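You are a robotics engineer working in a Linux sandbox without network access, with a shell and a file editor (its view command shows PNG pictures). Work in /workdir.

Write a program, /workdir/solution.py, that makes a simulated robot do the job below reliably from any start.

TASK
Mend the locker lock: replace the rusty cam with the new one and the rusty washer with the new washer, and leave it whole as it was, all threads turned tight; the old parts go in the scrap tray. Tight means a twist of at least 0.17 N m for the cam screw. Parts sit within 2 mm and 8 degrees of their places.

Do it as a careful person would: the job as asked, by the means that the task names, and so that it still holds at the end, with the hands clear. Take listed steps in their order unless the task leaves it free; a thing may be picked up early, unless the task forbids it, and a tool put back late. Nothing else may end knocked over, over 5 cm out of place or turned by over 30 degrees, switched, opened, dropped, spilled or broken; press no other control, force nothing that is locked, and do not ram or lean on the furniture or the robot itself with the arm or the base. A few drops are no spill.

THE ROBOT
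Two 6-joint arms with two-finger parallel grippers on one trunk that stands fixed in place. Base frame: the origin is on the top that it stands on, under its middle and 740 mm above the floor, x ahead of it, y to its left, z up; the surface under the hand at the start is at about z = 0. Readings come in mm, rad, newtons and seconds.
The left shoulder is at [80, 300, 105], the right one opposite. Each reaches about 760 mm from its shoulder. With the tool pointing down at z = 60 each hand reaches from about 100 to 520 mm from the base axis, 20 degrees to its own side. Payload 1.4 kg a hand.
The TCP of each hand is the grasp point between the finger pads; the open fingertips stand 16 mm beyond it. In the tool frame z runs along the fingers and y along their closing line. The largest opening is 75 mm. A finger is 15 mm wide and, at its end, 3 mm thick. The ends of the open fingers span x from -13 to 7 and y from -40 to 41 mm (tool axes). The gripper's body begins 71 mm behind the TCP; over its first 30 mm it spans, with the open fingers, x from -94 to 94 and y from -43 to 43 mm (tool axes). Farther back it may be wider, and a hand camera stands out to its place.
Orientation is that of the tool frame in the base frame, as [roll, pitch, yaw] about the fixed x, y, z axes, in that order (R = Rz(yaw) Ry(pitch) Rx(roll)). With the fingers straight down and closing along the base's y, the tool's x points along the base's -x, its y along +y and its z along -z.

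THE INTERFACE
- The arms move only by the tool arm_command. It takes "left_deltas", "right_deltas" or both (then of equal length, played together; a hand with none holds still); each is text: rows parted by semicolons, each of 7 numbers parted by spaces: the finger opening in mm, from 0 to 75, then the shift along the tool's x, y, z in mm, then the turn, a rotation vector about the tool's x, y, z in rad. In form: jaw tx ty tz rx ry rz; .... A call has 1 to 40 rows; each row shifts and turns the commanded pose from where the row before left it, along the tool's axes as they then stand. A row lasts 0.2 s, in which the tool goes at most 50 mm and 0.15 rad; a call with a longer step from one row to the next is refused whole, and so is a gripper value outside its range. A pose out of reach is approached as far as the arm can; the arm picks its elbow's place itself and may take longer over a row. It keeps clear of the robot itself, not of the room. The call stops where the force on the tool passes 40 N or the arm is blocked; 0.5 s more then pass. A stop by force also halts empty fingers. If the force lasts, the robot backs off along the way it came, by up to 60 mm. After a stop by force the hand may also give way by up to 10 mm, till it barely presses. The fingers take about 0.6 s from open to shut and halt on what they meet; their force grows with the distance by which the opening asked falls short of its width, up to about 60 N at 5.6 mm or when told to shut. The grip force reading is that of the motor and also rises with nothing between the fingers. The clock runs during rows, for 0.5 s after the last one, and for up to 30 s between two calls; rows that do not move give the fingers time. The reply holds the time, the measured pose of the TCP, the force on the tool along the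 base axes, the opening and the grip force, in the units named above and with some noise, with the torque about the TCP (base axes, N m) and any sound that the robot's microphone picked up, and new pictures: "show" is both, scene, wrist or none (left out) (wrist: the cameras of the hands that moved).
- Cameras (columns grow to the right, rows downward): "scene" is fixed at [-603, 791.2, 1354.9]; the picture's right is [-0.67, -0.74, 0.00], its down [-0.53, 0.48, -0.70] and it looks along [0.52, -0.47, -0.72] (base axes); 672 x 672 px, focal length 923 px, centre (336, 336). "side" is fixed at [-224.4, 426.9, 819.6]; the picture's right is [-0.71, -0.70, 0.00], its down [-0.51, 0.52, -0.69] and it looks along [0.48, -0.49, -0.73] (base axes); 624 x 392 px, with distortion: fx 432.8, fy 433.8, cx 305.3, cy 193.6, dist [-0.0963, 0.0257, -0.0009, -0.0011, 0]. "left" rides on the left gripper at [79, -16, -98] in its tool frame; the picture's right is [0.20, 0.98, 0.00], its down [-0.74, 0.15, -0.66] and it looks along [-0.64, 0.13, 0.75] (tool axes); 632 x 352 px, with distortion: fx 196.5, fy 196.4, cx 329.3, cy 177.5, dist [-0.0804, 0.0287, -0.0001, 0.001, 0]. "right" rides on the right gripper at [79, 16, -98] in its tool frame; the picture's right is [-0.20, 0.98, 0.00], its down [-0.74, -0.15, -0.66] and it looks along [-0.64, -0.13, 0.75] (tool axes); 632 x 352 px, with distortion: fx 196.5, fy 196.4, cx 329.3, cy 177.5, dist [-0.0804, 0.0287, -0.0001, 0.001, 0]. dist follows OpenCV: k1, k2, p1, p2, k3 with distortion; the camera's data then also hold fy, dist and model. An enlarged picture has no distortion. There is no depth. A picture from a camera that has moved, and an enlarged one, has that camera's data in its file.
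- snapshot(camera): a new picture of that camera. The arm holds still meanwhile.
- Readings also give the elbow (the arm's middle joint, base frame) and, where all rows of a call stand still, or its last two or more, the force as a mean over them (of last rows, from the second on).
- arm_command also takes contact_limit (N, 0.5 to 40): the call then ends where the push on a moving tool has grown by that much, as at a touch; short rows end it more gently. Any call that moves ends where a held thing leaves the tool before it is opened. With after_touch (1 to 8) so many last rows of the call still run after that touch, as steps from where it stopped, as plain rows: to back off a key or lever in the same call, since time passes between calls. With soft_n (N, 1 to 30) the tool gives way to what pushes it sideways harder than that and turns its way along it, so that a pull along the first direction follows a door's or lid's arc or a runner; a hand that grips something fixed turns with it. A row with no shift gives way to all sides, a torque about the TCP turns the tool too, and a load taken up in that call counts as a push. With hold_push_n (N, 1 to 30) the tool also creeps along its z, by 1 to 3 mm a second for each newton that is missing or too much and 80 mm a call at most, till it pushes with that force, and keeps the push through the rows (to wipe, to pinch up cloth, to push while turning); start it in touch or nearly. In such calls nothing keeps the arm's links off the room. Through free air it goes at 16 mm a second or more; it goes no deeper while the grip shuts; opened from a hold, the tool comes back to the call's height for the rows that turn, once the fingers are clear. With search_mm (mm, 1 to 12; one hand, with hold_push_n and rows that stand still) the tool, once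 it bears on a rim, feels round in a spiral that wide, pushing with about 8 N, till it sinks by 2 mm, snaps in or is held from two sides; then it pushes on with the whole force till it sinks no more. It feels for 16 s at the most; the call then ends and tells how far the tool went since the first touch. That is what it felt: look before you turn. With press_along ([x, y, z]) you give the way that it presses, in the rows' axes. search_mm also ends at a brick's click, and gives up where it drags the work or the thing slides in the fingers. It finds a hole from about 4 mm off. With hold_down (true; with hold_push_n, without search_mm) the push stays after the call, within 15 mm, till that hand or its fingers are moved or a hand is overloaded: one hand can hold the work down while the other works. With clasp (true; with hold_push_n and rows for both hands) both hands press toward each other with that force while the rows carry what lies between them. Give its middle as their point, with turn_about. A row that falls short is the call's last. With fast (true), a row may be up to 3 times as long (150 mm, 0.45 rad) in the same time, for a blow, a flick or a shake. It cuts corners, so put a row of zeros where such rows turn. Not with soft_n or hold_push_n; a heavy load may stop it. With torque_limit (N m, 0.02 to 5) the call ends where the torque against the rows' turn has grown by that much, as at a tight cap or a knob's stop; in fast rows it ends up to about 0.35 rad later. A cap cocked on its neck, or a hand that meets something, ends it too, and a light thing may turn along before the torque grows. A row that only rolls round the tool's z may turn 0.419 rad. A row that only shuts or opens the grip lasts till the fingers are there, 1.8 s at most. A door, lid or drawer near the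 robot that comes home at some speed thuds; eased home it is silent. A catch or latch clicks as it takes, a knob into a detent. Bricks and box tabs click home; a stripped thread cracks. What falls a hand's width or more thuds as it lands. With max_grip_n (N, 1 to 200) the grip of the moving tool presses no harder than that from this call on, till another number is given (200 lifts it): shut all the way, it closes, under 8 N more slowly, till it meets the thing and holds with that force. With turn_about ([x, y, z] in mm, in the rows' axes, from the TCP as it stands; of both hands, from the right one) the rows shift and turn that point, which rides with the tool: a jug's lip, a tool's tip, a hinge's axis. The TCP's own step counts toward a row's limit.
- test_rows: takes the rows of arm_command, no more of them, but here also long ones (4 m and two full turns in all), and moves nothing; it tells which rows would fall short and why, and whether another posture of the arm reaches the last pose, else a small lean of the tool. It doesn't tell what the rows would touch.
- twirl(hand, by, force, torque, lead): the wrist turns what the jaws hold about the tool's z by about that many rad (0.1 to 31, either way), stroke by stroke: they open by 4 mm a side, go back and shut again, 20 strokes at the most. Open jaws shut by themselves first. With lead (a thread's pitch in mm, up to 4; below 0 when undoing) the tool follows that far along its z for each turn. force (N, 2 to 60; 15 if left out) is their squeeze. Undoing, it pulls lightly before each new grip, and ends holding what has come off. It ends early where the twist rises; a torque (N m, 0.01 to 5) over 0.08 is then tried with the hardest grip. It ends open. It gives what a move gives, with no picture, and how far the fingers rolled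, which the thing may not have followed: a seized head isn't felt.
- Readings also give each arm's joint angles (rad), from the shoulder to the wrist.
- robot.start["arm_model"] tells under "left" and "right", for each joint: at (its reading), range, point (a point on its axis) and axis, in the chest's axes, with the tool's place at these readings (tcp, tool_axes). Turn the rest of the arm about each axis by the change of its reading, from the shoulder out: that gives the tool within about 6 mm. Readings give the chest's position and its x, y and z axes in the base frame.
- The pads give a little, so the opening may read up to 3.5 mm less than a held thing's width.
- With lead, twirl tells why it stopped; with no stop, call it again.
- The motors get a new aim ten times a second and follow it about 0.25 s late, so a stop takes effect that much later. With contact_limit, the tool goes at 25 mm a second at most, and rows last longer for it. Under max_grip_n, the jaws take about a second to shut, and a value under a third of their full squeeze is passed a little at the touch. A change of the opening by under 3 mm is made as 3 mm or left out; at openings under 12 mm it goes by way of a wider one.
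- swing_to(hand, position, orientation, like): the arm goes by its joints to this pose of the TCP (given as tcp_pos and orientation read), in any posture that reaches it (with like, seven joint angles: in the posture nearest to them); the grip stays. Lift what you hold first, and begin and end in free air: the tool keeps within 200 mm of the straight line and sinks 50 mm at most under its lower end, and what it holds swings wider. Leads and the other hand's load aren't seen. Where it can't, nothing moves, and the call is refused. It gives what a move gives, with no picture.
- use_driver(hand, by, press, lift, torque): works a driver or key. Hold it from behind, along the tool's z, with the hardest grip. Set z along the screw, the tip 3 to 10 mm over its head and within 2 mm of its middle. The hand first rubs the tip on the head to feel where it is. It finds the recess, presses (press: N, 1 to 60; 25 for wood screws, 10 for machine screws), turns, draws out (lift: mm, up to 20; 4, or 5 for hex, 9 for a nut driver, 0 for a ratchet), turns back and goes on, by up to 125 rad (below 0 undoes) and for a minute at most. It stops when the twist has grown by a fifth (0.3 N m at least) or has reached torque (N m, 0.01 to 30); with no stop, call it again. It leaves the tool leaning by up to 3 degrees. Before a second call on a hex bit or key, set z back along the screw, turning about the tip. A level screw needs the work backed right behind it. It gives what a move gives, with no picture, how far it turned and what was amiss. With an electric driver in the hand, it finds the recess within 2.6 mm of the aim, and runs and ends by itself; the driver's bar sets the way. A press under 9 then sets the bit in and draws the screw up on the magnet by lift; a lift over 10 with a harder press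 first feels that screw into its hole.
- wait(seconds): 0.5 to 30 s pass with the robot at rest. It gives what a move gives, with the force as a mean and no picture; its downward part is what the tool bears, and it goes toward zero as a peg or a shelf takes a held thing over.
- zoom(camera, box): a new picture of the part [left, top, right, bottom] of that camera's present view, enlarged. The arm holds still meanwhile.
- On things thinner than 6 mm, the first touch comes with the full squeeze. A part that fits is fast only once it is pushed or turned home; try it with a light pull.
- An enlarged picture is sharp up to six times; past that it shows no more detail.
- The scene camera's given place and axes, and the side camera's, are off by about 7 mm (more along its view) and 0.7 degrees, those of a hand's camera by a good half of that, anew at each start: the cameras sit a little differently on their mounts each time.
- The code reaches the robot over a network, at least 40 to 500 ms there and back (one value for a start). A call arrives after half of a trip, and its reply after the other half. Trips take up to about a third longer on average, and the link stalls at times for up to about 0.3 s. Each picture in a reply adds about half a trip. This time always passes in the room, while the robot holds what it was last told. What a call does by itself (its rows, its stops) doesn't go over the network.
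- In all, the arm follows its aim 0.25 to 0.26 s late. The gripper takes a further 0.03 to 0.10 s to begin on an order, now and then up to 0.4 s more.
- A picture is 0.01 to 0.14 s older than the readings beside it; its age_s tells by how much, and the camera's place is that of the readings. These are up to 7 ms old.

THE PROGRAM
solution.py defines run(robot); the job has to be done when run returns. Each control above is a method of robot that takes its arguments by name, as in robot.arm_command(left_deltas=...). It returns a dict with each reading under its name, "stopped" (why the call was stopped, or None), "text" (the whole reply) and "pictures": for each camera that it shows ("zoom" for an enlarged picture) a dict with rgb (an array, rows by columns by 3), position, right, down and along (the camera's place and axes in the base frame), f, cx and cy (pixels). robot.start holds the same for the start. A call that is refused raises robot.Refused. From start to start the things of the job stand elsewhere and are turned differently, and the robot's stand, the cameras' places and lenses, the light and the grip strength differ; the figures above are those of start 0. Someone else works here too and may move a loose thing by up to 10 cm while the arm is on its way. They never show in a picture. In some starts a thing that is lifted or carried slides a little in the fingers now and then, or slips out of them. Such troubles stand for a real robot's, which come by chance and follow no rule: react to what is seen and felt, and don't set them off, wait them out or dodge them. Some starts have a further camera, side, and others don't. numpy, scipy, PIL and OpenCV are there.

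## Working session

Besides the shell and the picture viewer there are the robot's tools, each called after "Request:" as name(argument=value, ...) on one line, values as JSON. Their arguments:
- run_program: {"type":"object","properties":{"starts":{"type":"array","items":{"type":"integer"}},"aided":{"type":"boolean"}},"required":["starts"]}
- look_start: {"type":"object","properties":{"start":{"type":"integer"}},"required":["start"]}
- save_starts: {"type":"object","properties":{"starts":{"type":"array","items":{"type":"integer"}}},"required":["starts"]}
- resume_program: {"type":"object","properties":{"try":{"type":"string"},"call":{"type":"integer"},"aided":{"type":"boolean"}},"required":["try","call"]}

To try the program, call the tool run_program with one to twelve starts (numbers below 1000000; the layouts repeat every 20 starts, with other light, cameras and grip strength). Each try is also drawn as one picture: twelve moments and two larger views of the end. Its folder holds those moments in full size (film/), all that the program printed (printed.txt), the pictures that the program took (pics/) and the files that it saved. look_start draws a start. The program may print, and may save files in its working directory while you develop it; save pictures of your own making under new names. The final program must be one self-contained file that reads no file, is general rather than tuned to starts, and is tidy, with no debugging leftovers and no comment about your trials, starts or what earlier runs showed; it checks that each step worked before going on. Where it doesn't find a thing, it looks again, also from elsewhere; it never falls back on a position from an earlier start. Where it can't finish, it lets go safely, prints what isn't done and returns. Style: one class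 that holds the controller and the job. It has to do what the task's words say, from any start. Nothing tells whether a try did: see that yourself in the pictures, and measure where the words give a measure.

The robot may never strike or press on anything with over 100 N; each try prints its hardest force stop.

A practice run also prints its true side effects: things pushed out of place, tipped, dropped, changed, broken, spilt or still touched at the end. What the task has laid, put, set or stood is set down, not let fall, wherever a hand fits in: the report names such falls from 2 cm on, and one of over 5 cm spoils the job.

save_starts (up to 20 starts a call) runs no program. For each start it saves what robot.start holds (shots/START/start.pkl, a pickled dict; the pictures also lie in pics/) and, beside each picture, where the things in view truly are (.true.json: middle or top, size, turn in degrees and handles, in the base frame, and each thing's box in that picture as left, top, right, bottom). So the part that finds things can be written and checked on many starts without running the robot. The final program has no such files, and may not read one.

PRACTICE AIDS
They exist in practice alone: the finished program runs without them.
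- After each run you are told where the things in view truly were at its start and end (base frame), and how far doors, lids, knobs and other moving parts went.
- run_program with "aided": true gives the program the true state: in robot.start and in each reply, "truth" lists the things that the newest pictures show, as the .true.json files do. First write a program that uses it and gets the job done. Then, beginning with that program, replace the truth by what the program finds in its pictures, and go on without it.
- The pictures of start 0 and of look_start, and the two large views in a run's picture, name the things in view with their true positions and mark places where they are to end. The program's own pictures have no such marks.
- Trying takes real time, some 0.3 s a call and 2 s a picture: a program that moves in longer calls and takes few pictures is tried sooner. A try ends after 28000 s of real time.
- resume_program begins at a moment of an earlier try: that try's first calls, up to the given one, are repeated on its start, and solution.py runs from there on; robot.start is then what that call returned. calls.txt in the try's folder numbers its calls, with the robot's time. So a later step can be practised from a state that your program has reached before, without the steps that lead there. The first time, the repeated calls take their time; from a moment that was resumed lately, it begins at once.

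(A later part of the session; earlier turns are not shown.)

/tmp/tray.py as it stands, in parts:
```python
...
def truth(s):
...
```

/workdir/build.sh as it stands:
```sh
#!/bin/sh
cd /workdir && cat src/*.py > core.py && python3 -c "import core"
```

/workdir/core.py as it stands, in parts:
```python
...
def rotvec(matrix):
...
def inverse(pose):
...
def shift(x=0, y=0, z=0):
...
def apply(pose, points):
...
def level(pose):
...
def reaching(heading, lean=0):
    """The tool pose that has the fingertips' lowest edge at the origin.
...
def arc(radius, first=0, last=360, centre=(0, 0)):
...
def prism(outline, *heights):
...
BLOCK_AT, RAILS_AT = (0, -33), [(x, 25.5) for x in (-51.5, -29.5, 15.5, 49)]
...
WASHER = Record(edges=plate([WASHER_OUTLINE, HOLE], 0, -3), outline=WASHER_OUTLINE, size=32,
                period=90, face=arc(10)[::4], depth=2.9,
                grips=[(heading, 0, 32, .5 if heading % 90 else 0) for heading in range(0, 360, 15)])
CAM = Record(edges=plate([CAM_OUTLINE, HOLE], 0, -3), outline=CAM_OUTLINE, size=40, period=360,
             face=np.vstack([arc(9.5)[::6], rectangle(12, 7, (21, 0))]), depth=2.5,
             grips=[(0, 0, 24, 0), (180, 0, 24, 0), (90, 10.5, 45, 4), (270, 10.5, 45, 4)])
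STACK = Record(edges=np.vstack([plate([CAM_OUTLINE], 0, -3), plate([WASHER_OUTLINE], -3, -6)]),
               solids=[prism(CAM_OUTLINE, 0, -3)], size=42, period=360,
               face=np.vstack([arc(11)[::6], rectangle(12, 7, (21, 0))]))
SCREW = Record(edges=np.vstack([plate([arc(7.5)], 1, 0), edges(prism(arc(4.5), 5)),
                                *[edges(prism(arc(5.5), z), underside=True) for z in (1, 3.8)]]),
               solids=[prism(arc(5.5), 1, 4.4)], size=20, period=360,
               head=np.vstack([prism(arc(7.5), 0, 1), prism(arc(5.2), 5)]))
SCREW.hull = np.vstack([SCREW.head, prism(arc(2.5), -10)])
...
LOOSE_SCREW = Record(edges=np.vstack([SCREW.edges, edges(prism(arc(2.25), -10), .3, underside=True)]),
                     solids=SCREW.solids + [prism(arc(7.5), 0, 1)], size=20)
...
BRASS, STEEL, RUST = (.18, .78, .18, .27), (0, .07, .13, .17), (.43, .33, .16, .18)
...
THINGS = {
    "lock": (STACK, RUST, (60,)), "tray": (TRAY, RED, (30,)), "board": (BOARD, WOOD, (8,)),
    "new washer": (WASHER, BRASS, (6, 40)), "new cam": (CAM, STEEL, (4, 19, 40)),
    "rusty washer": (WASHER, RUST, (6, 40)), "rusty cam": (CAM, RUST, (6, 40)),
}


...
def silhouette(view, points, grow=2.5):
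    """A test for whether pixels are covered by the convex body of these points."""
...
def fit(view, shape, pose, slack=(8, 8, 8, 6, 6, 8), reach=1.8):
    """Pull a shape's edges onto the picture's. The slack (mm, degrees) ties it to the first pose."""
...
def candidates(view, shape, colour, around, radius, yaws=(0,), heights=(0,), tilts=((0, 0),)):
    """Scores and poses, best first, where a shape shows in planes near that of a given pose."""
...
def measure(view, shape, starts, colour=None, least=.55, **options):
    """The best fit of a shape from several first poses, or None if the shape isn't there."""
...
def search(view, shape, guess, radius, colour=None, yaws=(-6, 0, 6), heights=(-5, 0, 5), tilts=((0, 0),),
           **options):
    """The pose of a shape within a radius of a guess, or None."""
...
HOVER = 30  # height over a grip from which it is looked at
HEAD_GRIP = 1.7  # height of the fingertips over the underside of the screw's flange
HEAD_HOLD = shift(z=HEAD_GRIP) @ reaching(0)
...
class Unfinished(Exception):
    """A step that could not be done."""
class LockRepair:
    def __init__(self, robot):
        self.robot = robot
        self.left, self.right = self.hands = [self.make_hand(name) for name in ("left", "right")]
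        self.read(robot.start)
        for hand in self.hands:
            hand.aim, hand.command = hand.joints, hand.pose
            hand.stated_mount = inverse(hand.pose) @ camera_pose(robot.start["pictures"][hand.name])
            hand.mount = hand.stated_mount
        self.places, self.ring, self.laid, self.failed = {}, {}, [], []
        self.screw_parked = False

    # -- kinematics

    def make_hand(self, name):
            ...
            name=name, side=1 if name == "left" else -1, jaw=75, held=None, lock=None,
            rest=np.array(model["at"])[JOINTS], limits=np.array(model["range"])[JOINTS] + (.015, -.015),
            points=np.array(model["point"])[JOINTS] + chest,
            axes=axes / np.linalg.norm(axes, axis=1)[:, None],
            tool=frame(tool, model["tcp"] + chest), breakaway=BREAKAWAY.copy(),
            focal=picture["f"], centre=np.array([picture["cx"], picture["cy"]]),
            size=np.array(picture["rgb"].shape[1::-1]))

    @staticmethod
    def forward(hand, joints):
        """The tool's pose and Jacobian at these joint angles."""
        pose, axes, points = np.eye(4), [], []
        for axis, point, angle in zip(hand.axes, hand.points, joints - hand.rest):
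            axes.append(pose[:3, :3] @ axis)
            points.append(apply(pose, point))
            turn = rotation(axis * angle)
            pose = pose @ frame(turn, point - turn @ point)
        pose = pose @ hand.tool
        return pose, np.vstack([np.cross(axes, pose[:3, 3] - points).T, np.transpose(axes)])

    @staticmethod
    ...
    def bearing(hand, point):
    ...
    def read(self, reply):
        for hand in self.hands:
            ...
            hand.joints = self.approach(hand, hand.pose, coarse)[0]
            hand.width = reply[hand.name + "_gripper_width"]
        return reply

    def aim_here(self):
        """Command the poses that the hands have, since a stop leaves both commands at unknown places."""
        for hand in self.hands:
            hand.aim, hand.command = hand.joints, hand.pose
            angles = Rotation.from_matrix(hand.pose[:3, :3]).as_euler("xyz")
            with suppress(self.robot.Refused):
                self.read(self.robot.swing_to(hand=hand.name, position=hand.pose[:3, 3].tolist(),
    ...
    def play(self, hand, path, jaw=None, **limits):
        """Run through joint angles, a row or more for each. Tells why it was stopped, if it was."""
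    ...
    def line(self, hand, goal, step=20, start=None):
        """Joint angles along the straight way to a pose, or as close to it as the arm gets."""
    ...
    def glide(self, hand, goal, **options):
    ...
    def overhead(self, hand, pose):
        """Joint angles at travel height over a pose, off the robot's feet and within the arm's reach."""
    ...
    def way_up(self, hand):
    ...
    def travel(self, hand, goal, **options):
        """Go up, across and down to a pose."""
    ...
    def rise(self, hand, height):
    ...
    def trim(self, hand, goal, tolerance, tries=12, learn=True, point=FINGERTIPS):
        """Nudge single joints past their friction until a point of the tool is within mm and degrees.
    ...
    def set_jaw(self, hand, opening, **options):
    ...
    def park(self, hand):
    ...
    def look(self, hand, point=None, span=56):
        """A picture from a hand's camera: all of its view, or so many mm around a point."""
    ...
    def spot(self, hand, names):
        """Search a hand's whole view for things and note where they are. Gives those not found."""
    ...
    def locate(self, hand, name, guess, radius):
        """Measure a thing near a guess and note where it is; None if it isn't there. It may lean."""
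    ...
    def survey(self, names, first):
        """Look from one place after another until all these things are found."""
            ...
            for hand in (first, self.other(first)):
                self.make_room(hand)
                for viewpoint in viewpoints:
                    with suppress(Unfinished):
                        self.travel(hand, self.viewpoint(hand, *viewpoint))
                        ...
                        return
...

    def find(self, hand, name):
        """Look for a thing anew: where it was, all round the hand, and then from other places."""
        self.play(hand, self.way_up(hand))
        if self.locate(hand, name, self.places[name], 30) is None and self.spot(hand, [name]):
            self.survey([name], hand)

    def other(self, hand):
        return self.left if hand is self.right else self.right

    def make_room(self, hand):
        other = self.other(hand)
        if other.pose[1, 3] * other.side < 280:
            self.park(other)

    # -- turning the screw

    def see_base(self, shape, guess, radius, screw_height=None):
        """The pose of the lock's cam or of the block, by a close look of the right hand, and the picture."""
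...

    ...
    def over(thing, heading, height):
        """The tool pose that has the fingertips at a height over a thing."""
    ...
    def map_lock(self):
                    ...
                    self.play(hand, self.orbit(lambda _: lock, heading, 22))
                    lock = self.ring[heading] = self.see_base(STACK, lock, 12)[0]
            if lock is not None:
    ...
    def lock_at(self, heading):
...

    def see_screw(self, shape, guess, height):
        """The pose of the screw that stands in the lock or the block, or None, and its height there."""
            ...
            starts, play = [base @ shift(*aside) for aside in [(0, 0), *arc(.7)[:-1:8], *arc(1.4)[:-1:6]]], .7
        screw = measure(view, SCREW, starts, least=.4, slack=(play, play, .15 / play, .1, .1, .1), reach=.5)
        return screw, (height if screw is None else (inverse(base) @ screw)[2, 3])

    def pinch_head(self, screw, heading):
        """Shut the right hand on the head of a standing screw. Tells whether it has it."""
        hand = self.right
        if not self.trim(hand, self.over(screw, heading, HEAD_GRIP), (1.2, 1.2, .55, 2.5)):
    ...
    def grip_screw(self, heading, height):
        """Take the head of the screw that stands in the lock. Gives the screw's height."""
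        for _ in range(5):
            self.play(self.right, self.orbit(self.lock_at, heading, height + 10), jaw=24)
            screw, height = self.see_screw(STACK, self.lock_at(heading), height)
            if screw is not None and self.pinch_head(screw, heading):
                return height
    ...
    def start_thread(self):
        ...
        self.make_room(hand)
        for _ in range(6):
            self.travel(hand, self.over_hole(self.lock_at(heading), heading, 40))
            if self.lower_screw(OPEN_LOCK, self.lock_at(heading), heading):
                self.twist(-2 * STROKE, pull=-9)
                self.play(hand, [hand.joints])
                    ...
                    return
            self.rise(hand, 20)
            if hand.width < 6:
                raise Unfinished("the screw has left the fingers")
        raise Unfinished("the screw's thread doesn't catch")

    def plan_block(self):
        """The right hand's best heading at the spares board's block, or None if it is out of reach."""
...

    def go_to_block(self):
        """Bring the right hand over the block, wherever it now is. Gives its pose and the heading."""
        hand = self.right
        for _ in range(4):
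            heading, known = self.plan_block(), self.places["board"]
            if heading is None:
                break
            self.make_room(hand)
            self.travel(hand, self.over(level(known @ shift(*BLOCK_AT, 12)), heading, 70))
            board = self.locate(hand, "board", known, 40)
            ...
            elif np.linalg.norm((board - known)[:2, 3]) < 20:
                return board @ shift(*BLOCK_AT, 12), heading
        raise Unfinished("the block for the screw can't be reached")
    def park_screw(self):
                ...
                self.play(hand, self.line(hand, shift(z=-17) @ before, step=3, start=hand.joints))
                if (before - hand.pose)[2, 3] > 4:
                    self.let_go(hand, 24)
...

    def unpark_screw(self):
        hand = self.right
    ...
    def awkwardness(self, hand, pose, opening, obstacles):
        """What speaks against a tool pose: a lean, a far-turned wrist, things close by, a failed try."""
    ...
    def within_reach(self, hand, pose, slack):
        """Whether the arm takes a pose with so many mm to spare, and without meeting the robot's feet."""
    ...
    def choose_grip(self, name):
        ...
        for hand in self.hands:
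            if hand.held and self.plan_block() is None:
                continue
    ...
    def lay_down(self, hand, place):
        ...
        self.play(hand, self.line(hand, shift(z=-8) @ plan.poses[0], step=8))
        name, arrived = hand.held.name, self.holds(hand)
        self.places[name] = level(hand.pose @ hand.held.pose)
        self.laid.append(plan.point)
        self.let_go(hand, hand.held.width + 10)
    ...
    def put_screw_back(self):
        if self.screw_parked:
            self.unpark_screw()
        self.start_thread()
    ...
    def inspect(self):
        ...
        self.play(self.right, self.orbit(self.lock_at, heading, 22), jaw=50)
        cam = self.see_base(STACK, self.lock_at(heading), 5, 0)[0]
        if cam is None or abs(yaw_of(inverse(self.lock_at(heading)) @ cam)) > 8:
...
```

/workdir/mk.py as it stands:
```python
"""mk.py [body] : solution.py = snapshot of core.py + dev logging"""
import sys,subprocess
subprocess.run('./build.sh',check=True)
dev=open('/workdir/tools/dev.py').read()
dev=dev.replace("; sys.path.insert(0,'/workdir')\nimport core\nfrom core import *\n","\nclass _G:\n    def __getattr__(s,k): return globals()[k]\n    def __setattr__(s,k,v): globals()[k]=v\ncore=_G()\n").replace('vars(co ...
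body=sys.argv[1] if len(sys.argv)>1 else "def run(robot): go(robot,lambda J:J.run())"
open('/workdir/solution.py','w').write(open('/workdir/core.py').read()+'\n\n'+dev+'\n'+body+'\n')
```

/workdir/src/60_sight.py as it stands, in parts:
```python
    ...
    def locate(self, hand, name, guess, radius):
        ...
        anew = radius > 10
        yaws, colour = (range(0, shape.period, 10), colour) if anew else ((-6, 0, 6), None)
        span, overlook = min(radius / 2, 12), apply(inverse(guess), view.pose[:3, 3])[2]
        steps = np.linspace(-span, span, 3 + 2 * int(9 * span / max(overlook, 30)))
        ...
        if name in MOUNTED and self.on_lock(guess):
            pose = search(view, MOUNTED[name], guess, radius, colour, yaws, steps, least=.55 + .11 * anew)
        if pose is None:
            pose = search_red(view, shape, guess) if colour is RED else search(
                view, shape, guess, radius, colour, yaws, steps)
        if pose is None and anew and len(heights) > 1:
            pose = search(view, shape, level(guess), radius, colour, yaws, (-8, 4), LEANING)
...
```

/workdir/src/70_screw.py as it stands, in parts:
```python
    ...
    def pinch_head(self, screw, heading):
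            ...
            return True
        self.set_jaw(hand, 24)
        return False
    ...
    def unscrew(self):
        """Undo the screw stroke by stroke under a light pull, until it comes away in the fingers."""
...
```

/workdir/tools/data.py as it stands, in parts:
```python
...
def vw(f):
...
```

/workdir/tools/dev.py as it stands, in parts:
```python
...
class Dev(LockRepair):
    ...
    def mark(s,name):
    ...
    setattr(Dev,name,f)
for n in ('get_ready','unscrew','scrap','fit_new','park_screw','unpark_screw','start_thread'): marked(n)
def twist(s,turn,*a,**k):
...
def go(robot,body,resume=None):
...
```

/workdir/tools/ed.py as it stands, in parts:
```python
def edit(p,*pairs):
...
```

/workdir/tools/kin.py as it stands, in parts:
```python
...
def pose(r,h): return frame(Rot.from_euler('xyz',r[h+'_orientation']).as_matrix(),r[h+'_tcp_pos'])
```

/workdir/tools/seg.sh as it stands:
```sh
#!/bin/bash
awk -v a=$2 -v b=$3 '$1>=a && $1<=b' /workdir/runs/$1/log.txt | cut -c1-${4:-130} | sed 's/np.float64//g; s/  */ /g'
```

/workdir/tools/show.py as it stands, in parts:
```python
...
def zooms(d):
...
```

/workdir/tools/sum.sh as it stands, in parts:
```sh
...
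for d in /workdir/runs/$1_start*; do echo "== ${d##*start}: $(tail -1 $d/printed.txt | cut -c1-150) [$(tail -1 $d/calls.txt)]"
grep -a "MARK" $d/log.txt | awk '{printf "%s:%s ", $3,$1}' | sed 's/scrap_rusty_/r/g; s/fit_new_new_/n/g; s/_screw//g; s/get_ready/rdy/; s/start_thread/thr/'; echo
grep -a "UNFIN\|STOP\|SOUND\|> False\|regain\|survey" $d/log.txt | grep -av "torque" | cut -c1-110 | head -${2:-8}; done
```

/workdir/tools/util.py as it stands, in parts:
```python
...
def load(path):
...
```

View /workdir/pics/a.png

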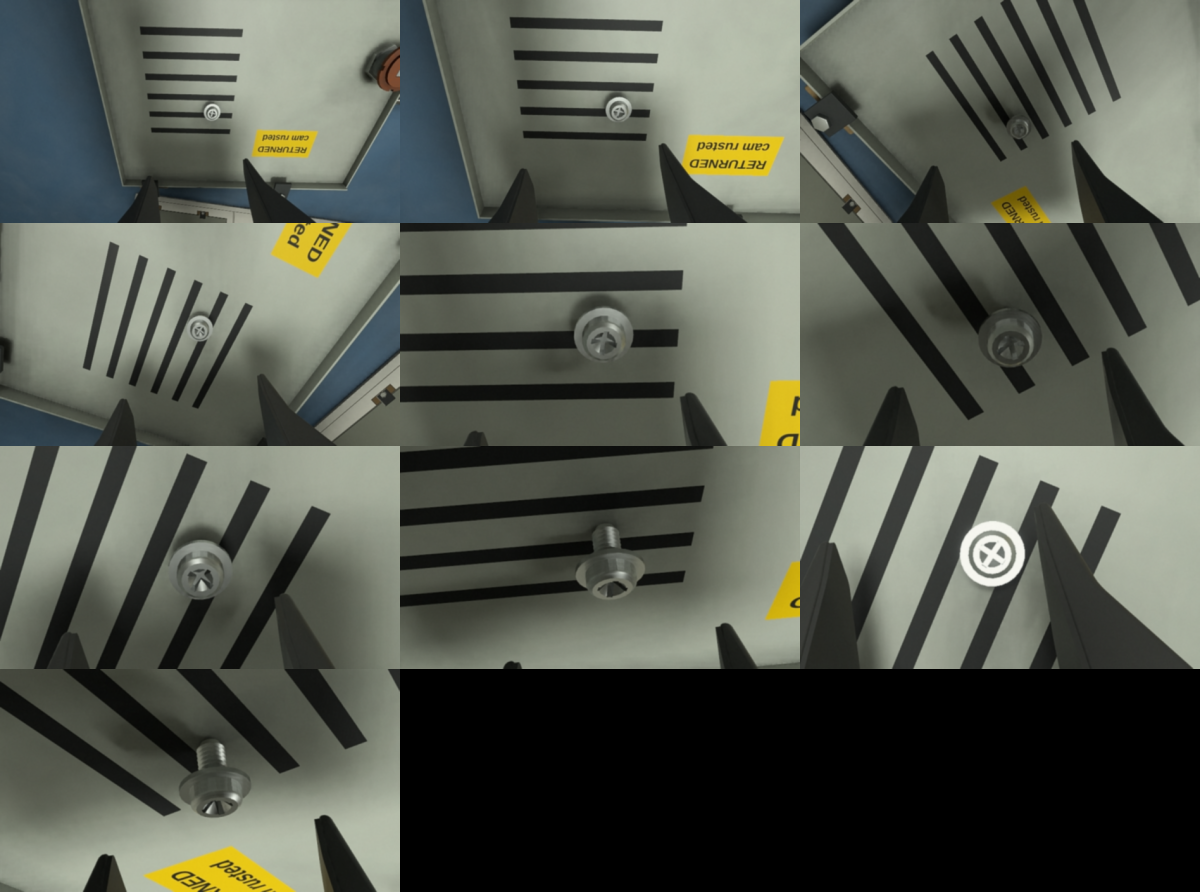

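```bash
cd /workdir && cat > /tmp/body.py <<'E'
def body(J):
    h=J.right;out=[];J.aim_here()
    print(h.pose[:3,3],h.width,J.robot.last.get('stopped'))
    J.travel(h,shift(367,-241,100)@reaching(10),jaw=60)
    v=J.look(h,np.array([367,-241,36.]),130);t=J.robot.truth.get('cam screw');print(t);out.append((v.image,v.pose,v.focal,v.centre,t))
    c=np.array(t['centre'])
    for hd,ln,z in ((10,0,40),(70,0,30)):
        J.travel(h,shift(*c)@shift(z=z)@reaching(hd,ln),jaw=40)
        v=J.look(h,c,45);out.append((v.image,v.pose,v.focal,v.centre,J.robot.truth.get('cam screw')))
    pickle.dump(out,open('views.pkl','wb'))
def run(robot):
    def b(J):
        J.read(robot.start);print(robot.start.get('stopped'));body(J)
    go(robot,b,'/workdir/runs/049_start79/fit_new_new_washer.pkl')
E
python3 mk.py "$(cat /tmp/body.py)"; sed -n 503,510p runs/049_start79/calls.txt
```

```text
503 752.6 s arm_command
504 754.2 s arm_command
505 754.3 s zoom
506 760.4 s arm_command
507 764.0 s arm_command
508 764.9 s swing_to
509 765.7 s swing_to
510 770.0 s arm_command
```

Request:
resume_program(try="049_start79", call=507, aided=true)

```text
start 79: the program ran to its end; ended at 782 s after 8 calls; force stops 0; side effects: none; picture: runs/051_start79/film.png
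truly, at the start (base frame, mm): new washer middle [194.0, -96.0, 2.0], turned -67.0 degrees; new cam middle [183.0, 70.0, 18.0], turned -58.0 degrees; cam screw middle [300.0, -90.0, 57.0], turned -90.0 degrees; rusty cam middle [300.0, -79.0, 58.0], turned -90.0 degrees; rusty washer middle [300.0, -90.0, 55.0], turned -90.0 degrees; scrap tray top [273.0, 267.0, 4.0], turned -101.0 degrees; red scrap tray middle [273.0, 267.0, 15.0], turned -101.0 degrees; leaflet middle [594.0, -134.0, 133.0], turned -99.0 degrees; cross screwdriver middle [343.0, 36.0, 15.0], turned -94.0 degrees; spares board middle [223.0, 54.0, 10.0], turned -58.0 degrees
truly, at the end (base frame, mm): new washer middle [300.0, -90.0, 56.0], turned -178.0 degrees; new cam middle [183.0, 70.0, 18.0], turned -58.0 degrees; cam screw middle [257.0, 70.0, 28.0], turned 10.0 degrees; rusty cam middle [276.0, 301.0, 6.0], turned -95.0 degrees; rusty washer middle [270.0, 263.0, 6.0], turned -42.0 degrees; scrap tray top [275.0, 275.0, 4.0], turned -100.0 degrees; spares board middle [223.0, 54.0, 10.0], turned -58.0 degrees; cross screwdriver middle [343.0, 36.0, 15.0], turned -94.0 degrees; red scrap tray middle [275.0, 275.0, 15.0], turned -100.0 degrees; leaflet middle [594.0, -134.0, 133.0], turned -99.0 degrees
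None
[252.2  72.  115.2] 9.1 None
{'name': 'cam screw', 'centre': [257.0, 70.0, 28.0], 'size': [15.0, 15.0, 15.0], 'yaw': 10.0, 'tilt': 0, 'foot_top_z': [20.0, 35.0]}
```

```bash
cd /workdir && ls runs/049_start79/film; python3 - <<'E'
import cv2,json,glob,numpy as np
for f in sorted(glob.glob('/workdir/runs/049_start79/film/*'))[-3:]:
    a=cv2.imread(f); print(f,None if a is None else a.shape)
a=cv2.imread('/workdir/runs/049_start79/film.png');print(a.shape)
h=a.shape[0];b=a[int(h*.55):];cv2.imwrite('/workdir/pics/a.png',cv2.resize(b,(1100,int(b.shape[0]*1100/b.shape[1])),interpolation=cv2.INTER_AREA))
E
```

```text
00_0s.png
01_25s.png
02_62s.png
03_90s.png
04_126s.png
05_184s.png
06_244s.png
07_350s.png
08_440s.png
09_542s.png
10_745s.png
11_786s.png
/workdir/runs/049_start79/film/09_542s.png (400, 640, 3)
/workdir/runs/049_start79/film/10_745s.png (400, 640, 3)
/workdir/runs/049_start79/film/11_786s.png (400, 640, 3)
(1000, 1280, 3)
```

View /workdir/pics/a.png

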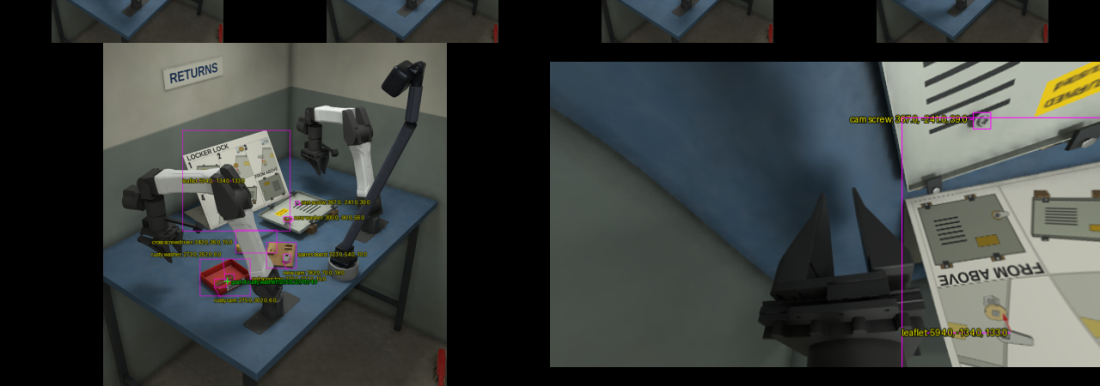

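```bash
cd /workdir && python3 - <<'E'
import cv2
a=cv2.imread('/workdir/runs/049_start79/film.png')
s=1280/1100;x,y=int(982*s),int(550+121*s)
cv2.imwrite('/workdir/pics/a.png',cv2.resize(a[y-22:y+22,x-30:x+30],None,fx=7,fy=7,interpolation=cv2.INTER_CUBIC))
E
```

```text
(no output)
```

View /workdir/pics/a.png

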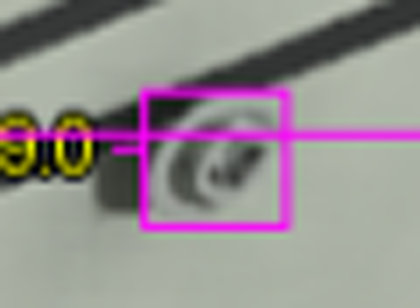

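```bash
cd /workdir && cat tools/show.py; cat tools/data.py | head -40
```

```text
"""show.py run_dir first_call last_call [cols width] : zoom pictures with their fits"""
import sys,pickle,glob; sys.path[:0]=['/workdir','/workdir/tools']
from data import *
def zooms(d):
    calls=[l.split() for l in open(d+'/calls.txt') if l.strip() and l.split()[0].isdigit()]
    ns=[int(c[0]) for c in calls if c[-1]=='zoom'];fs=sorted(glob.glob(d+'/pics/*zoom.png'),key=lambda f:int(f.split('/')[-1].split('_')[0]))
    return dict(zip(ns[-len(fs):],fs))
if __name__=='__main__':
    d=sys.argv[1];a,b=int(sys.argv[2]),int(sys.argv[3]);cols=int(sys.argv[4]) if len(sys.argv)>4 else 3;w=int(sys.argv[5]) if len(sys.argv)>5 else 500
    F=pickle.load(open(d+'/fits.pkl','rb'))[0];ims=[]
    for n,f in zooms(d).items():
        if not a<=n<=b: continue
        v=vw(f);im=v.rgb.copy();last={}
        for x in F:
            if x[0]==n: last[x[1]]=x
        for x in last.values():
            if len(sys.argv)>6: break
            v.pose=x[2]
            for px,py in project(v,x[4]): cv2.circle(im,(int(px),int(py)),1,(0,255,0) if x[5] else (255,0,255),-1)
        cv2.putText(im,str(n),(5,25),0,.9,(255,255,0),2);ims.append(im)
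    tile(ims,cols,width=w)
import sys,json,glob,pickle; sys.path[:0]=['/workdir','/workdir/tools']
import numpy as np,cv2
from util import load,save
import core
from core import *
def shots(run='019',starts=range(10)):
    out=[]
    for s in starts:
        d=f'/workdir/runs/{run}_start{s}'
        L=json.load(open(f'/workdir/shots/{s}/pics/000_scene.true.json'))['things']
        for c in ('side','left','right'): L+=json.load(open(f'/workdir/shots/{s}/pics/000_{c}.true.json'))['things']
        truth={t['name']:t for t in L}
        for f,(tag,h,T,w) in zip(sorted(glob.glob(d+'/pics/*zoom.png')),json.load(open(d+'/tags.json'))):
            out.append(Record(start=s,file=f,tag=tag,hand=h,pose=np.array(T),width=w,truth=truth))
    return out
def vw(f):
    p=load(f);v=make_view(p,camera_pose(p));v.rgb=p['rgb'];return v
def tile(ims,cols,name='pics/a.png',width=None):
    if width: ims=[cv2.resize(i,(width,i.shape[0]*width//i.shape[1]),interpolation=cv2.INTER_AREA) for i in ims]
    H=max(i.shape[0] for i in ims);W=max(i.shape[1] for i in ims);R=-(-len(ims)//cols)
    o=np.zeros((R*H,cols*W,3),np.uint8)
    for k,i in enumerate(ims): o[k//cols*H:k//cols*H+i.shape[0],k%cols*W:k%cols*W+i.shape[1]]=i
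    save(o,'/workdir/'+name)
def overlay(v,items,k=2,crop=None):
    im=cv2.resize(v.rgb,None,fx=k,fy=k,interpolation=cv2.INTER_CUBIC)
    for (sh,T),c in zip(items,[(0,255,0),(255,0,255),(0,255,255),(255,255,0)]):
        for x,y in project(v,apply(T,shown_edges(v,sh,T)[:,:3])): cv2.circle(im,(int(x*k),int(y*k)),1,c,-1)
    if crop is not None:
        x,y=(project(v,crop[0])*k).astype(int);r=int(crop[1]*k*v.focal/np.linalg.norm(crop[0]-v.pose[:3,3]))
        im=cv2.resize(np.pad(im,((r,r),(r,r),(0,0)))[max(y,0):y+2*r,max(x,0):x+2*r],(480,480))
    return im
```

```bash
cd /workdir && ./build.sh && cat > /tmp/t1.py <<'E'
import sys; sys.path[:0]=['/workdir','/workdir/tools']
from show import *
np.set_printoptions(precision=2,suppress=True,linewidth=200)
import time
for r in ('049_start66','049_start68','049_start73','049_start76','048_start42','048_start45'):
    d='/workdir/runs/'+r;F=pickle.load(open(d+'/fits.pkl','rb'))[0];Z=zooms(d)
    bl={x[0] for x in F if x[1]=='BLOCK'}
    k=0
    for x in F:
        if x[1]=='SCREW' and x[5] and x[0] in bl and k<3:
            k+=1
            v=vw(Z[x[0]]);v.pose=x[2];out=[]
            for sl in ((3,3,8,.5,.5,.01),(3,3,8,4,4,.01)):
                g=x[3]@shift(2,-2,3)
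                st=[p for _,p in candidates(v,SCREW,None,g,7,(0,),(-3,0,3))[:3]]
                b=max((fit(v,SCREW,p,sl,reach=1.1) for p in st),key=lambda f:f.score)
                e=inverse(x[3])@b.pose;out+=[e[:3,3],np.degrees(rotvec(e))[:2].round(1),round(b.score,2)]
            print(r[-2:],x[0],*out)
V=pickle.load(open('/workdir/runs/050_start79/views.pkl','rb'))
for im,pose,f,c,t in V:
    v=Record(image=im,pose=pose,focal=f,centre=c,screens=[]);t0=time.time()
    cs=candidates(v,SCREW,None,shift(345,-240,0),100,(0,),(10,20,30,40,50,60))
    b=max((fit(v,SCREW,p,(3,3,8,.5,.5,.01),reach=1.1) for _,p in cs[:3]),key=lambda f:f.score)
    print([(round(float(s),2),*p[:3,3].round().astype(int).tolist()) for s,p in cs[:3]],b.pose[:3,3],round(b.score,2),round(time.time()-t0,1))
E
python3 /tmp/t1.py
```

```text
66 344 [-0.05  0.01  0.09] [0.1 0.4] 0.72 [-0.32  0.08  0.53] [0.2 1.2] 0.72
66 347 [ 0.45 -0.13 -0.81] [ 0.1 -0.1] 0.69 [ 0.4  -0.11 -0.7 ] [ 1.  -0.6] 0.68
68 350 [ 0.33 -0.06 -0.59] [0.1 0.1] 0.67 [-0.12  0.03  0.12] [0.6 0.9] 0.67
68 353 [ 0.04 -0.   -0.09] [0.  0.2] 0.69 [-0.19  0.04  0.22] [0.3 0.8] 0.69
73 442 [-0.04 -0.19  0.3 ] [-0.4  0.1] 0.73 [-0.11 -0.51  0.76] [-1.2  0.4] 0.73
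73 455 [-0.06 -0.22  0.37] [-0.4  0.1] 0.73 [-0.12 -0.47  0.72] [-1.2  0.2] 0.73
73 466 [-0.02 -0.09  0.13] [-0.4  0. ] 0.71 [-0.09 -0.42  0.62] [-1.2  0.1] 0.71
76 291 [ 0.2  -0.05 -0.35] [-0.1  0.1] 0.7 [-0.01 -0.01 -0.03] [-0.1  0.6] 0.7
76 294 [ 0.01 -0.   -0.04] [-0.1  0.3] 0.67 [-0.22  0.05  0.31] [0. 1.] 0.67
42 475 [-0.02  0.01  0.02] [-0.   0.2] 0.63 [-0.25  0.09  0.33] [-0.1  1. ] 0.62
42 477 [ 0.05 -0.   -0.08] [-0.1  0.2] 0.64 [-0.14  0.05  0.18] [-0.7  0.8] 0.63
45 315 [-0.04  0.07  0.13] [0.3 0.3] 0.7 [-0.19  0.34  0.6 ] [0.8 1. ] 0.7
45 317 [-0.02  0.04  0.06] [0.1 0.1] 0.72 [-0.1   0.17  0.24] [0.5 0.5] 0.72
[(0.71, 340, -228, 40), (0.69, 336, -229, 50), (0.66, 344, -228, 30)] [ 340.22 -228.55   39.82] 0.9 0.3
[(0.71, 337, -229, 50), (0.71, 341, -228, 40), (0.7, 345, -228, 30)] [ 341.32 -228.35   40.72] 0.81 0.6
[(0.68, 439, -298, 40), (0.68, 431, -299, 50), (0.64, 424, -300, 60)] [ 441.1  -297.53   36.38] 0.42 0.6
[(0.64, 343, -231, 40), (0.63, 344, -235, 30), (0.62, 347, -240, 20)] [ 342.95 -232.34   38.93] 0.81 0.5
[(0.6, 334, -229, 50), (0.59, 345, -228, 30), (0.58, 341, -228, 40)] [ 341.62 -228.41   39.58] 0.65 0.5
[(0.62, 340, -227, 40), (0.61, 343, -222, 30), (0.6, 346, -217, 20)] [ 339.57 -228.8    42.07] 0.69 0.5
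[(0.56, 350, -249, 10), (0.54, 343, -231, 40), (0.53, 337, -219, 60)] [ 342.25 -230.41   41.79] 0.64 0.5
[(0.57, 347, -227, 40), (0.53, 403, -224, 10), (0.52, 368, -226, 30)] [ 341.23 -227.97   43.67] 0.69 0.5
[(0.85, 338, -230, 40), (0.8, 338, -230, 50), (0.78, 338, -230, 30)] [ 338.35 -230.23   41.4 ] 0.77 0.5
[(0.56, 369, -170, 10), (0.52, 360, -188, 20), (0.52, 341, -226, 40)] [ 339.58 -229.18   41.6 ] 0.7 0.5
```

```bash
cd /workdir && cat runs/04[2-9]*/log.txt | grep -a "fit SCREW\|fit LOOSE" | awk '{b=int($5*20)/20; k=$3" "b; c[k]++} END{for(k in c) print k,c[k]}' | sort | tr '\n' ';'; echo; cat > /tmp/e2.py <<'E'
import sys; sys.path.insert(0,'/workdir/tools')
from ed import edit
edit('src/20_shapes.py',
("""               solids=[prism(arc(5.5), 1, 4.4)], size=20, period=360,
""","""               solids=[prism(arc(5.5), 1, 4.4)], size=20, period=1, face=np.zeros((1, 2)),
"""),
("""    "rusty washer": (WASHER, RUST, (6, 40)), "rusty cam": (CAM, RUST, (6, 40)),
""","""    "rusty washer": (WASHER, RUST, (6, 40)), "rusty cam": (CAM, RUST, (6, 40)),
    "screw": (SCREW, None, (16, 40, 62)),
"""))
edit('src/50_controller.py',
("""        self.read(robot.start)
        for hand in self.hands:
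            hand.aim""","""        self.places, self.ring, self.laid, self.failed = {}, {}, [], []
        self.screw_parked = False
        self.read(robot.start)
        for hand in self.hands:
            hand.aim"""),
("""        self.places, self.ring, self.laid, self.failed = {}, {}, [], []
        self.screw_parked = False

""","\n"),
("""        for hand in self.hands:
            turn = Rotation.from_euler""",'''        """Take in the readings, and note how far a held thing has come."""
        for hand in self.hands:
            held = self.holds(hand)
            turn = Rotation.from_euler'''),
("""_gripper_width"]
        return reply
""","""_gripper_width"]
            if held and (self.holds(hand) or reply["stopped"]):
                self.places[hand.held.name] = level(hand.pose @ hand.held.pose)
        return reply

    @staticmethod
    def holds(hand):
        return hand.held is not None and hand.width > max(hand.held.width - 12, 6)
"""))
edit('src/60_sight.py',
(("    def find(self","    def other("),'''    def find(self, hand, name):
        """Look for a thing anew: where it was or beneath that, all round, and then from other places."""
        known = self.places[name]
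        if np.linalg.norm((hand.pose - known)[:2, 3]) > 120:
            self.make_room(hand)
            above = self.overhead(hand, shift(*known[:3, 3]) @ reaching(self.bearing(hand, known[:3, 3])))
            with suppress(Unfinished):
                self.travel(hand, self.forward(hand, above)[0])
        self.play(hand, self.way_up(hand))
        for height in (known[2, 3], *(z for z in THINGS[name][2] if abs(z - known[2, 3]) > 12)):
            if height < 80 and self.locate(hand, name, shift(z=height - known[2, 3]) @ known, 30) is not None:
                return
        if self.spot(hand, [name]):
            self.survey([name], hand)

'''),
(("    def make_room(",None),'''    def make_room(self, hand):
        other = self.other(hand)
        for _ in range(3):
            if other.pose[1, 3] * other.side < 280:
                self.park(other)
                self.keep_screw()
'''))
edit('src/70_screw.py',
(("    def see_base(","    @staticmethod\n    def over("),'''    def see_cam(self, guess, radius, screw_height=None):
        """The pose of the cam on the lock, by a close look of the right hand, and the picture."""
        for wider in (0, 15, 30):
            view = self.look(self.right, apply(guess, (9, 0, 0)), 44 + 1.6 * (radius + wider))
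            if screw_height is not None:
                view.screens.append(silhouette(view, apply(guess @ shift(z=screw_height), SCREW.head)))
            pose = search(view, STACK, guess, radius + wider)
            if pose is not None:
                return pose, view
        return None, view

'''),
("self.see_base(STACK, lock, 12)","self.see_cam(lock, 12)"),
(("    def see_screw(","    def pinch_head("),'''    def see_screw(self, guess, height):
        """The pose of the screw that stands in the lock, or None, and its height over the cam."""
        cam, view = self.see_cam(guess, 5, height)
        if cam is None:
            return None, height
        view.screens.pop()
        starts = [cam @ shift(z=max(height + more, 0)) for more in (0, -.8, .8, -1.6, 1.6)]
        screw = measure(view, SCREW, starts, least=.4, slack=(.15, .15, 1, .1, .1, .1), reach=.5)
        return screw, (height if screw is None else (inverse(cam) @ screw)[2, 3])

'''),
("self.see_screw(STACK, self.lock_at(heading), height)","self.see_screw(self.lock_at(heading), height)"),
("""reach=.5)
        if screw is not None:
            hand.held.pose""","""reach=.5)
        if screw is None:
            starts = [start @ shift(z=-1.5) for start in starts] + [hand.pose @ hand.held.pose]
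            screw = measure(view, LOOSE_SCREW, starts, least=.5, slack=(2, 2, 1.5, 6, 10, .01), reach=1)
        if screw is not None:
            hand.held.pose"""),
("""        self.make_room(hand)
        for _ in range(6):
            self.travel(hand, self.over_hole""","""        for _ in range(6):
            self.keep_screw()
            self.make_room(hand)
            self.travel(hand, self.over_hole"""),
("""            self.rise(hand, 20)
            if hand.width < 6:
                raise Unfinished("the screw has left the fingers")
""","""            self.rise(hand, 20)
"""),
(("    def plan_block(","    def go_to_block("),'''    def plan_head(self, screw):
        """The right hand's best heading at a screw that stands somewhere, or None if it is out of reach."""
        hand, obstacles = self.right, self.obstacles(self.right, "screw")
        poses = {heading: self.over(level(screw), heading, HEAD_GRIP)
                 for heading in self.bearing(hand, screw[:3, 3]) + np.arange(-105, 106, 15)}
        for heading in sorted(poses, key=lambda each: self.awkwardness(hand, poses[each], 24, obstacles)):
            if self.within_reach(hand, poses[heading], 8):
                return heading
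        return None

    def block(self):
        return self.places["board"] @ shift(*BLOCK_AT, 12)

'''),
("self.plan_block(), self.places","self.plan_head(self.block()), self.places"),
("level(known @ shift(*BLOCK_AT, 12))","level(self.block())"),
("return board @ shift(*BLOCK_AT, 12), heading","return self.block(), heading"),
("""        for _ in range(4):
            block, heading = self.go_to_block()
""","""        for _ in range(5):
            self.keep_screw()
            block, heading = self.go_to_block()
"""),
("if (before - hand.pose)[2, 3] > 4:","if (before - hand.pose)[2, 3] > 4 and self.holds(hand):"),
(("    def unpark_screw(",None),'''    def take_screw(self):
        """Take the screw by its head, from the block or from wherever it has slipped to."""
        hand = self.right
        if self.screw_parked:
            self.places["screw"], self.screw_parked = self.go_to_block()[0], False
        for _ in range(6):
            hand.held = None
            self.set_jaw(hand, 40)
            self.find(hand, "screw")
            screw = self.places["screw"]
            heading = self.plan_head(screw)
            if heading is None:
                break
            self.failed.append(self.over(screw, heading, 0))
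            self.make_room(hand)
            self.travel(hand, self.over(level(screw), heading, 45))
            screw = self.locate(hand, "screw", screw, 15)
            if screw is not None:
                self.glide(hand, self.over(screw, heading, 30), jaw=24)
            for height in (20, 9):
                if screw is not None:
                    self.trim(hand, self.over(screw, heading, height), (1.5, 1.5, 1.5, 2), 5)
                    screw = self.locate(hand, "screw", screw, 6)
            if screw is not None and self.pinch_head(screw, heading):
                hand.held = Record(name="screw", width=11, pose=inverse(HEAD_HOLD))
                self.rise(hand, HOVER)
                if self.holds(hand):
                    return
        raise Unfinished("the screw can't be taken up")

    def keep_screw(self):
        held = self.right.held
        if held and held.name == "screw" and not self.holds(self.right):
            self.take_screw()
'''))
edit('src/75_parts.py',
("self.plan_block() is None","self.plan_head(self.block()) is None"),
("""        name, arrived = hand.held.name, self.holds(hand)
        self.places[name] = level(hand.pose @ hand.held.pose)
""","""        arrived = self.holds(hand)
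"""),
("""    @staticmethod
    def holds(hand):
        return hand.held is not None and hand.width > max(hand.held.width - 12, 6)

""",""))
edit('src/90_job.py',
("self.unpark_screw()","self.take_screw()"),
("self.see_base(STACK, self.lock_at(heading), 5, 0)","self.see_cam(self.lock_at(heading), 5, 0)"))
edit('tools/dev.py',("'unpark_screw'","'take_screw'"))
E
python3 /tmp/e2.py; sed -i 's/hb=J.plan_block()/hb=J.plan_head(J.block())/' /tmp/plan.py; sed -i 's/s\/_screw\/\/g/s\/_screw\/\/g/' tools/sum.sh; ./build.sh; grep -n "pose=inverse(HEAD_HOLD)" core.py
```

```text
LOOSE_SCREW 0.45 3;LOOSE_SCREW 0.55 2;LOOSE_SCREW 0.6 7;LOOSE_SCREW 0.65 20;LOOSE_SCREW 0.7 32;LOOSE_SCREW 0.75 9;SCREW 0.3 2;SCREW 0.4 1;SCREW 0.5 7;SCREW 0.55 53;SCREW 0.6 122;SCREW 0.65 131;SCREW 0.7 126;SCREW 0.75 9;
965:                hand.held = Record(name="screw", width=11, pose=inverse(HEAD_HOLD))
1157:                hand.held = Record(name="screw", width=11, pose=inverse(HEAD_HOLD))
```

```bash
cd /workdir && python3 - <<'E'
import sys; sys.path.insert(0,'/workdir/tools')
from ed import edit
edit('src/70_screw.py',("self.set_jaw(hand, 40)","self.set_jaw(hand, 24)"))
edit('src/60_sight.py',("""        yaws, colour = (range(0, shape.period, 10), colour) if anew else ((-6, 0, 6), None)
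""","""        yaws, colour, least = (range(0, shape.period, 10), colour, .55) if anew else ((-6, 0, 6), None, .5)
"""),("least=.55 + .11 * anew","least=least + .11 * anew"),
("view, shape, guess, radius, colour, yaws, steps)\n        if pose is None and anew","view, shape, guess, radius, colour, yaws, steps, least=least)\n        if pose is None and anew"))
E
cat > /tmp/body.py <<'E'
def body(J):
    h=J.right
    for (x,y,z),(dx,dy) in (((300,-90,75),(0,0)),((330,-200,130),(0,-70)),((240,-20,130),(10,70)),((330,-30,130),(60,10)),((250,-300,130),(0,-80)),((300,-92,100),(30,-40))):
        J.failed=[]
        J.travel(h,shift(x,y,z)@reaching(J.bearing(h,np.array([x,y,0.]))))
        p=h.pose
        J.play(h,J.line(h,shift(dx,dy,0)@h.command,step=28),jaw=16);J.robot.wait(seconds=1);J.set_jaw(h,0)
        J.places['screw']=shift(dx/3,dy/3,0)@level(p@h.held.pose)
        J.look(h);t=J.robot.truth.get('cam screw');n=J.robot.n
        try: J.keep_screw()
        except Unfinished as e: print('FAIL',e)
        print((x,y),t['centre'],t['tilt'],'calls',J.robot.n-n,'w',h.width);J.mark('drop%d'%x)
        if not J.holds(h): break
def run(robot): go(robot,body,'/workdir/runs/049_start79/unscrew.pkl')
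E
python3 mk.py "$(cat /tmp/body.py)"
```

```text
(no output)
```

Request:
resume_program(try="049_start79", call=121, aided=true)

```text
start 79: the program ran to its end; ended at 372 s after 71 calls; force stops 0; side effects: none; picture: runs/052_start79/film.png
truly, at the start (base frame, mm): new washer middle [194.0, -96.0, 2.0], turned -67.0 degrees; new cam middle [183.0, 70.0, 18.0], turned -58.0 degrees; cam screw middle [300.0, -90.0, 57.0], turned -90.0 degrees; rusty cam middle [300.0, -79.0, 58.0], turned -90.0 degrees; rusty washer middle [300.0, -90.0, 55.0], turned -90.0 degrees; scrap tray top [273.0, 267.0, 4.0], turned -101.0 degrees; red scrap tray middle [273.0, 267.0, 15.0], turned -101.0 degrees; leaflet middle [594.0, -134.0, 133.0], turned -99.0 degrees; cross screwdriver middle [343.0, 36.0, 15.0], turned -94.0 degrees; spares board middle [223.0, 54.0, 10.0], turned -58.0 degrees
truly, at the end (base frame, mm): new washer middle [194.0, -96.0, 2.0], turned -67.0 degrees; new cam middle [183.0, 70.0, 18.0], turned -58.0 degrees; cam screw middle [299.0, -86.0, 64.0], turned -63.0 degrees; rusty cam middle [300.0, -80.0, 59.0], turned -90.0 degrees; rusty washer middle [300.0, -90.0, 56.0], turned -90.0 degrees; scrap tray top [273.0, 267.0, 4.0], turned -101.0 degrees; red scrap tray middle [273.0, 267.0, 15.0], turned -101.0 degrees; spares board middle [223.0, 54.0, 10.0], turned -58.0 degrees; cross screwdriver middle [343.0, 36.0, 15.0], turned -94.0 degrees
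FAIL not found: screw
(300, -90) [299.0, -86.0, 64.0] 48 calls 66 w 23.9
```

```bash
cd /workdir && tools/seg.sh 052_start79 121 150 110; python3 tools/show.py runs/052_start79 126 140 3 400
```

```text
129 fit SCREW NO 0.46 0.64 [318.54 -73.29 4.8 ] yaw 42.5 [ 2.4 -1.9]
129 fit SCREW NO 0.42 0.64 [314.41 -65.08 12.32] yaw 42.4 [-0.5 3.1]
130 fit SCREW NO 0.46 0.63 [309.69 -73.88 39.49] yaw 42.3 [1. 5.5]
130 fit SCREW NO 0.49 0.43 [309.02 -73.28 43.51] yaw 42.6 [-14.6 -21.1]
131 fit SCREW NO 0.46 0.63 [306.5 -76.59 47.37] yaw 42.3 [-3.7 8.1]
131 fit SCREW NO 0.49 0.61 [300.02 -81.4 61.23] yaw 36.2 [-4.2 33.7]
133 fit SCREW NO 0.26 0.61 [197.35 45.37 38.36] yaw -0.0 [2. 2.8]
133 fit SCREW NO 0.30 0.46 [197.12 56.76 26.72] yaw 1.8 [ 3.6 -33. ]
136 fit SCREW NO 0.42 0.62 [ 227.81 -140.81 28.63] yaw 0.0 [-3.9 1.1]
136 fit SCREW NO 0.43 0.62 [ 228.06 -140.72 28.1 ] yaw 0.0 [-3.9 1.2]
139 fit SCREW NO 0.31 0.62 [ 213.38 -305.91 19.66] yaw -0.6 [-7.7 -7.9]
139 fit SCREW NO 0.39 0.40 [ 213.19 -310.42 15.87] yaw -1.2 [ 2.5 28. ]
140 fit SCREW NO 0.36 0.63 [ 292.59 -109.25 62.15] yaw 0.1 [-1.1 4.6]
140 fit SCREW NO 0.39 0.61 [ 296.88 -109.04 58.17] yaw 3.2 [-23.1 17.5]
143 fit SCREW NO 0.40 0.46 [ 218.63 -138.04 24.32] yaw -0.0 [-6.2 0.2]
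143 fit SCREW NO 0.38 0.49 [ 218.85 -137.76 22.4 ] yaw 0.0 [-5.3 0.1]
144 fit SCREW NO 0.35 0.62 [190.31 6.28 75.06] yaw 0.2 [-2.4 8.9]
144 fit SCREW NO 0.35 0.61 [191.31 15.04 66.86] yaw -0.8 [-11.2 1.8]
148 fit SCREW NO 0.27 0.62 [190.11 83.2 45.92] yaw 0.0 [ 2.3 -0.8]
148 fit SCREW NO 0.29 0.61 [194.31 72.88 28.3 ] yaw 1.8 [18. -9.9]
```

View /workdir/pics/a.png

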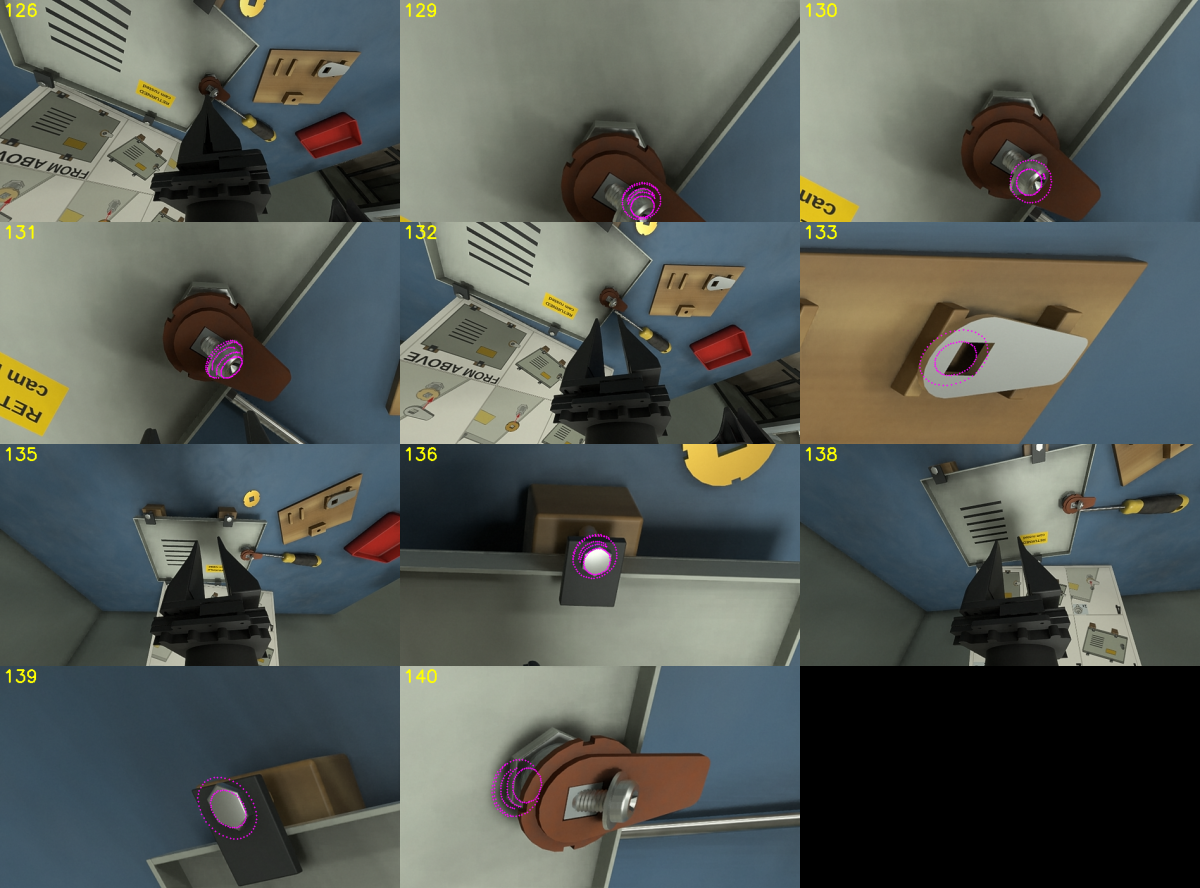

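```bash
cd /workdir && sed -i 's/((300,-90,75),(0,0)),//' /tmp/body.py && python3 mk.py "$(cat /tmp/body.py)"
```

```text
(no output)
```

Request:
resume_program(try="049_start79", call=121, aided=true)

```text
start 79: the program ran to its end; ended at 373 s after 71 calls; force stops 0; side effects: none; picture: runs/053_start79/film.png
truly, at the start (base frame, mm): new washer middle [194.0, -96.0, 2.0], turned -67.0 degrees; new cam middle [183.0, 70.0, 18.0], turned -58.0 degrees; cam screw middle [300.0, -90.0, 57.0], turned -90.0 degrees; rusty cam middle [300.0, -79.0, 58.0], turned -90.0 degrees; rusty washer middle [300.0, -90.0, 55.0], turned -90.0 degrees; scrap tray top [273.0, 267.0, 4.0], turned -101.0 degrees; red scrap tray middle [273.0, 267.0, 15.0], turned -101.0 degrees; leaflet middle [594.0, -134.0, 133.0], turned -99.0 degrees; cross screwdriver middle [343.0, 36.0, 15.0], turned -94.0 degrees; spares board middle [223.0, 54.0, 10.0], turned -58.0 degrees
truly, at the end (base frame, mm): new washer middle [194.0, -96.0, 2.0], turned -67.0 degrees; new cam middle [183.0, 70.0, 18.0], turned -58.0 degrees; cam screw middle [331.0, -175.0, 39.0], turned 88.0 degrees; rusty cam middle [300.0, -80.0, 59.0], turned -90.0 degrees; rusty washer middle [300.0, -90.0, 56.0], turned -90.0 degrees; scrap tray top [273.0, 267.0, 4.0], turned -101.0 degrees; red scrap tray middle [273.0, 267.0, 15.0], turned -101.0 degrees; spares board middle [223.0, 54.0, 10.0], turned -58.0 degrees; cross screwdriver middle [343.0, 36.0, 15.0], turned -94.0 degrees
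FAIL not found: screw
(330, -200) [331.0, -175.0, 39.0] 180 calls 66 w 23.9
```

```bash
cd /workdir && python3 - <<'E'
s=open('/tmp/body.py').read()
import re
s=re.sub(r"in \(\(\(330.*\n","in (((330,-200,130),(0,0)),((250,-10,130),(0,0)),((340,-20,130),(0,0)),((250,-380,130),(0,0)),((250,-170,130),(0,0))):\n",s)
open('/tmp/body.py','w').write(s)
E
python3 mk.py "$(cat /tmp/body.py)"
```

```text
(no output)
```

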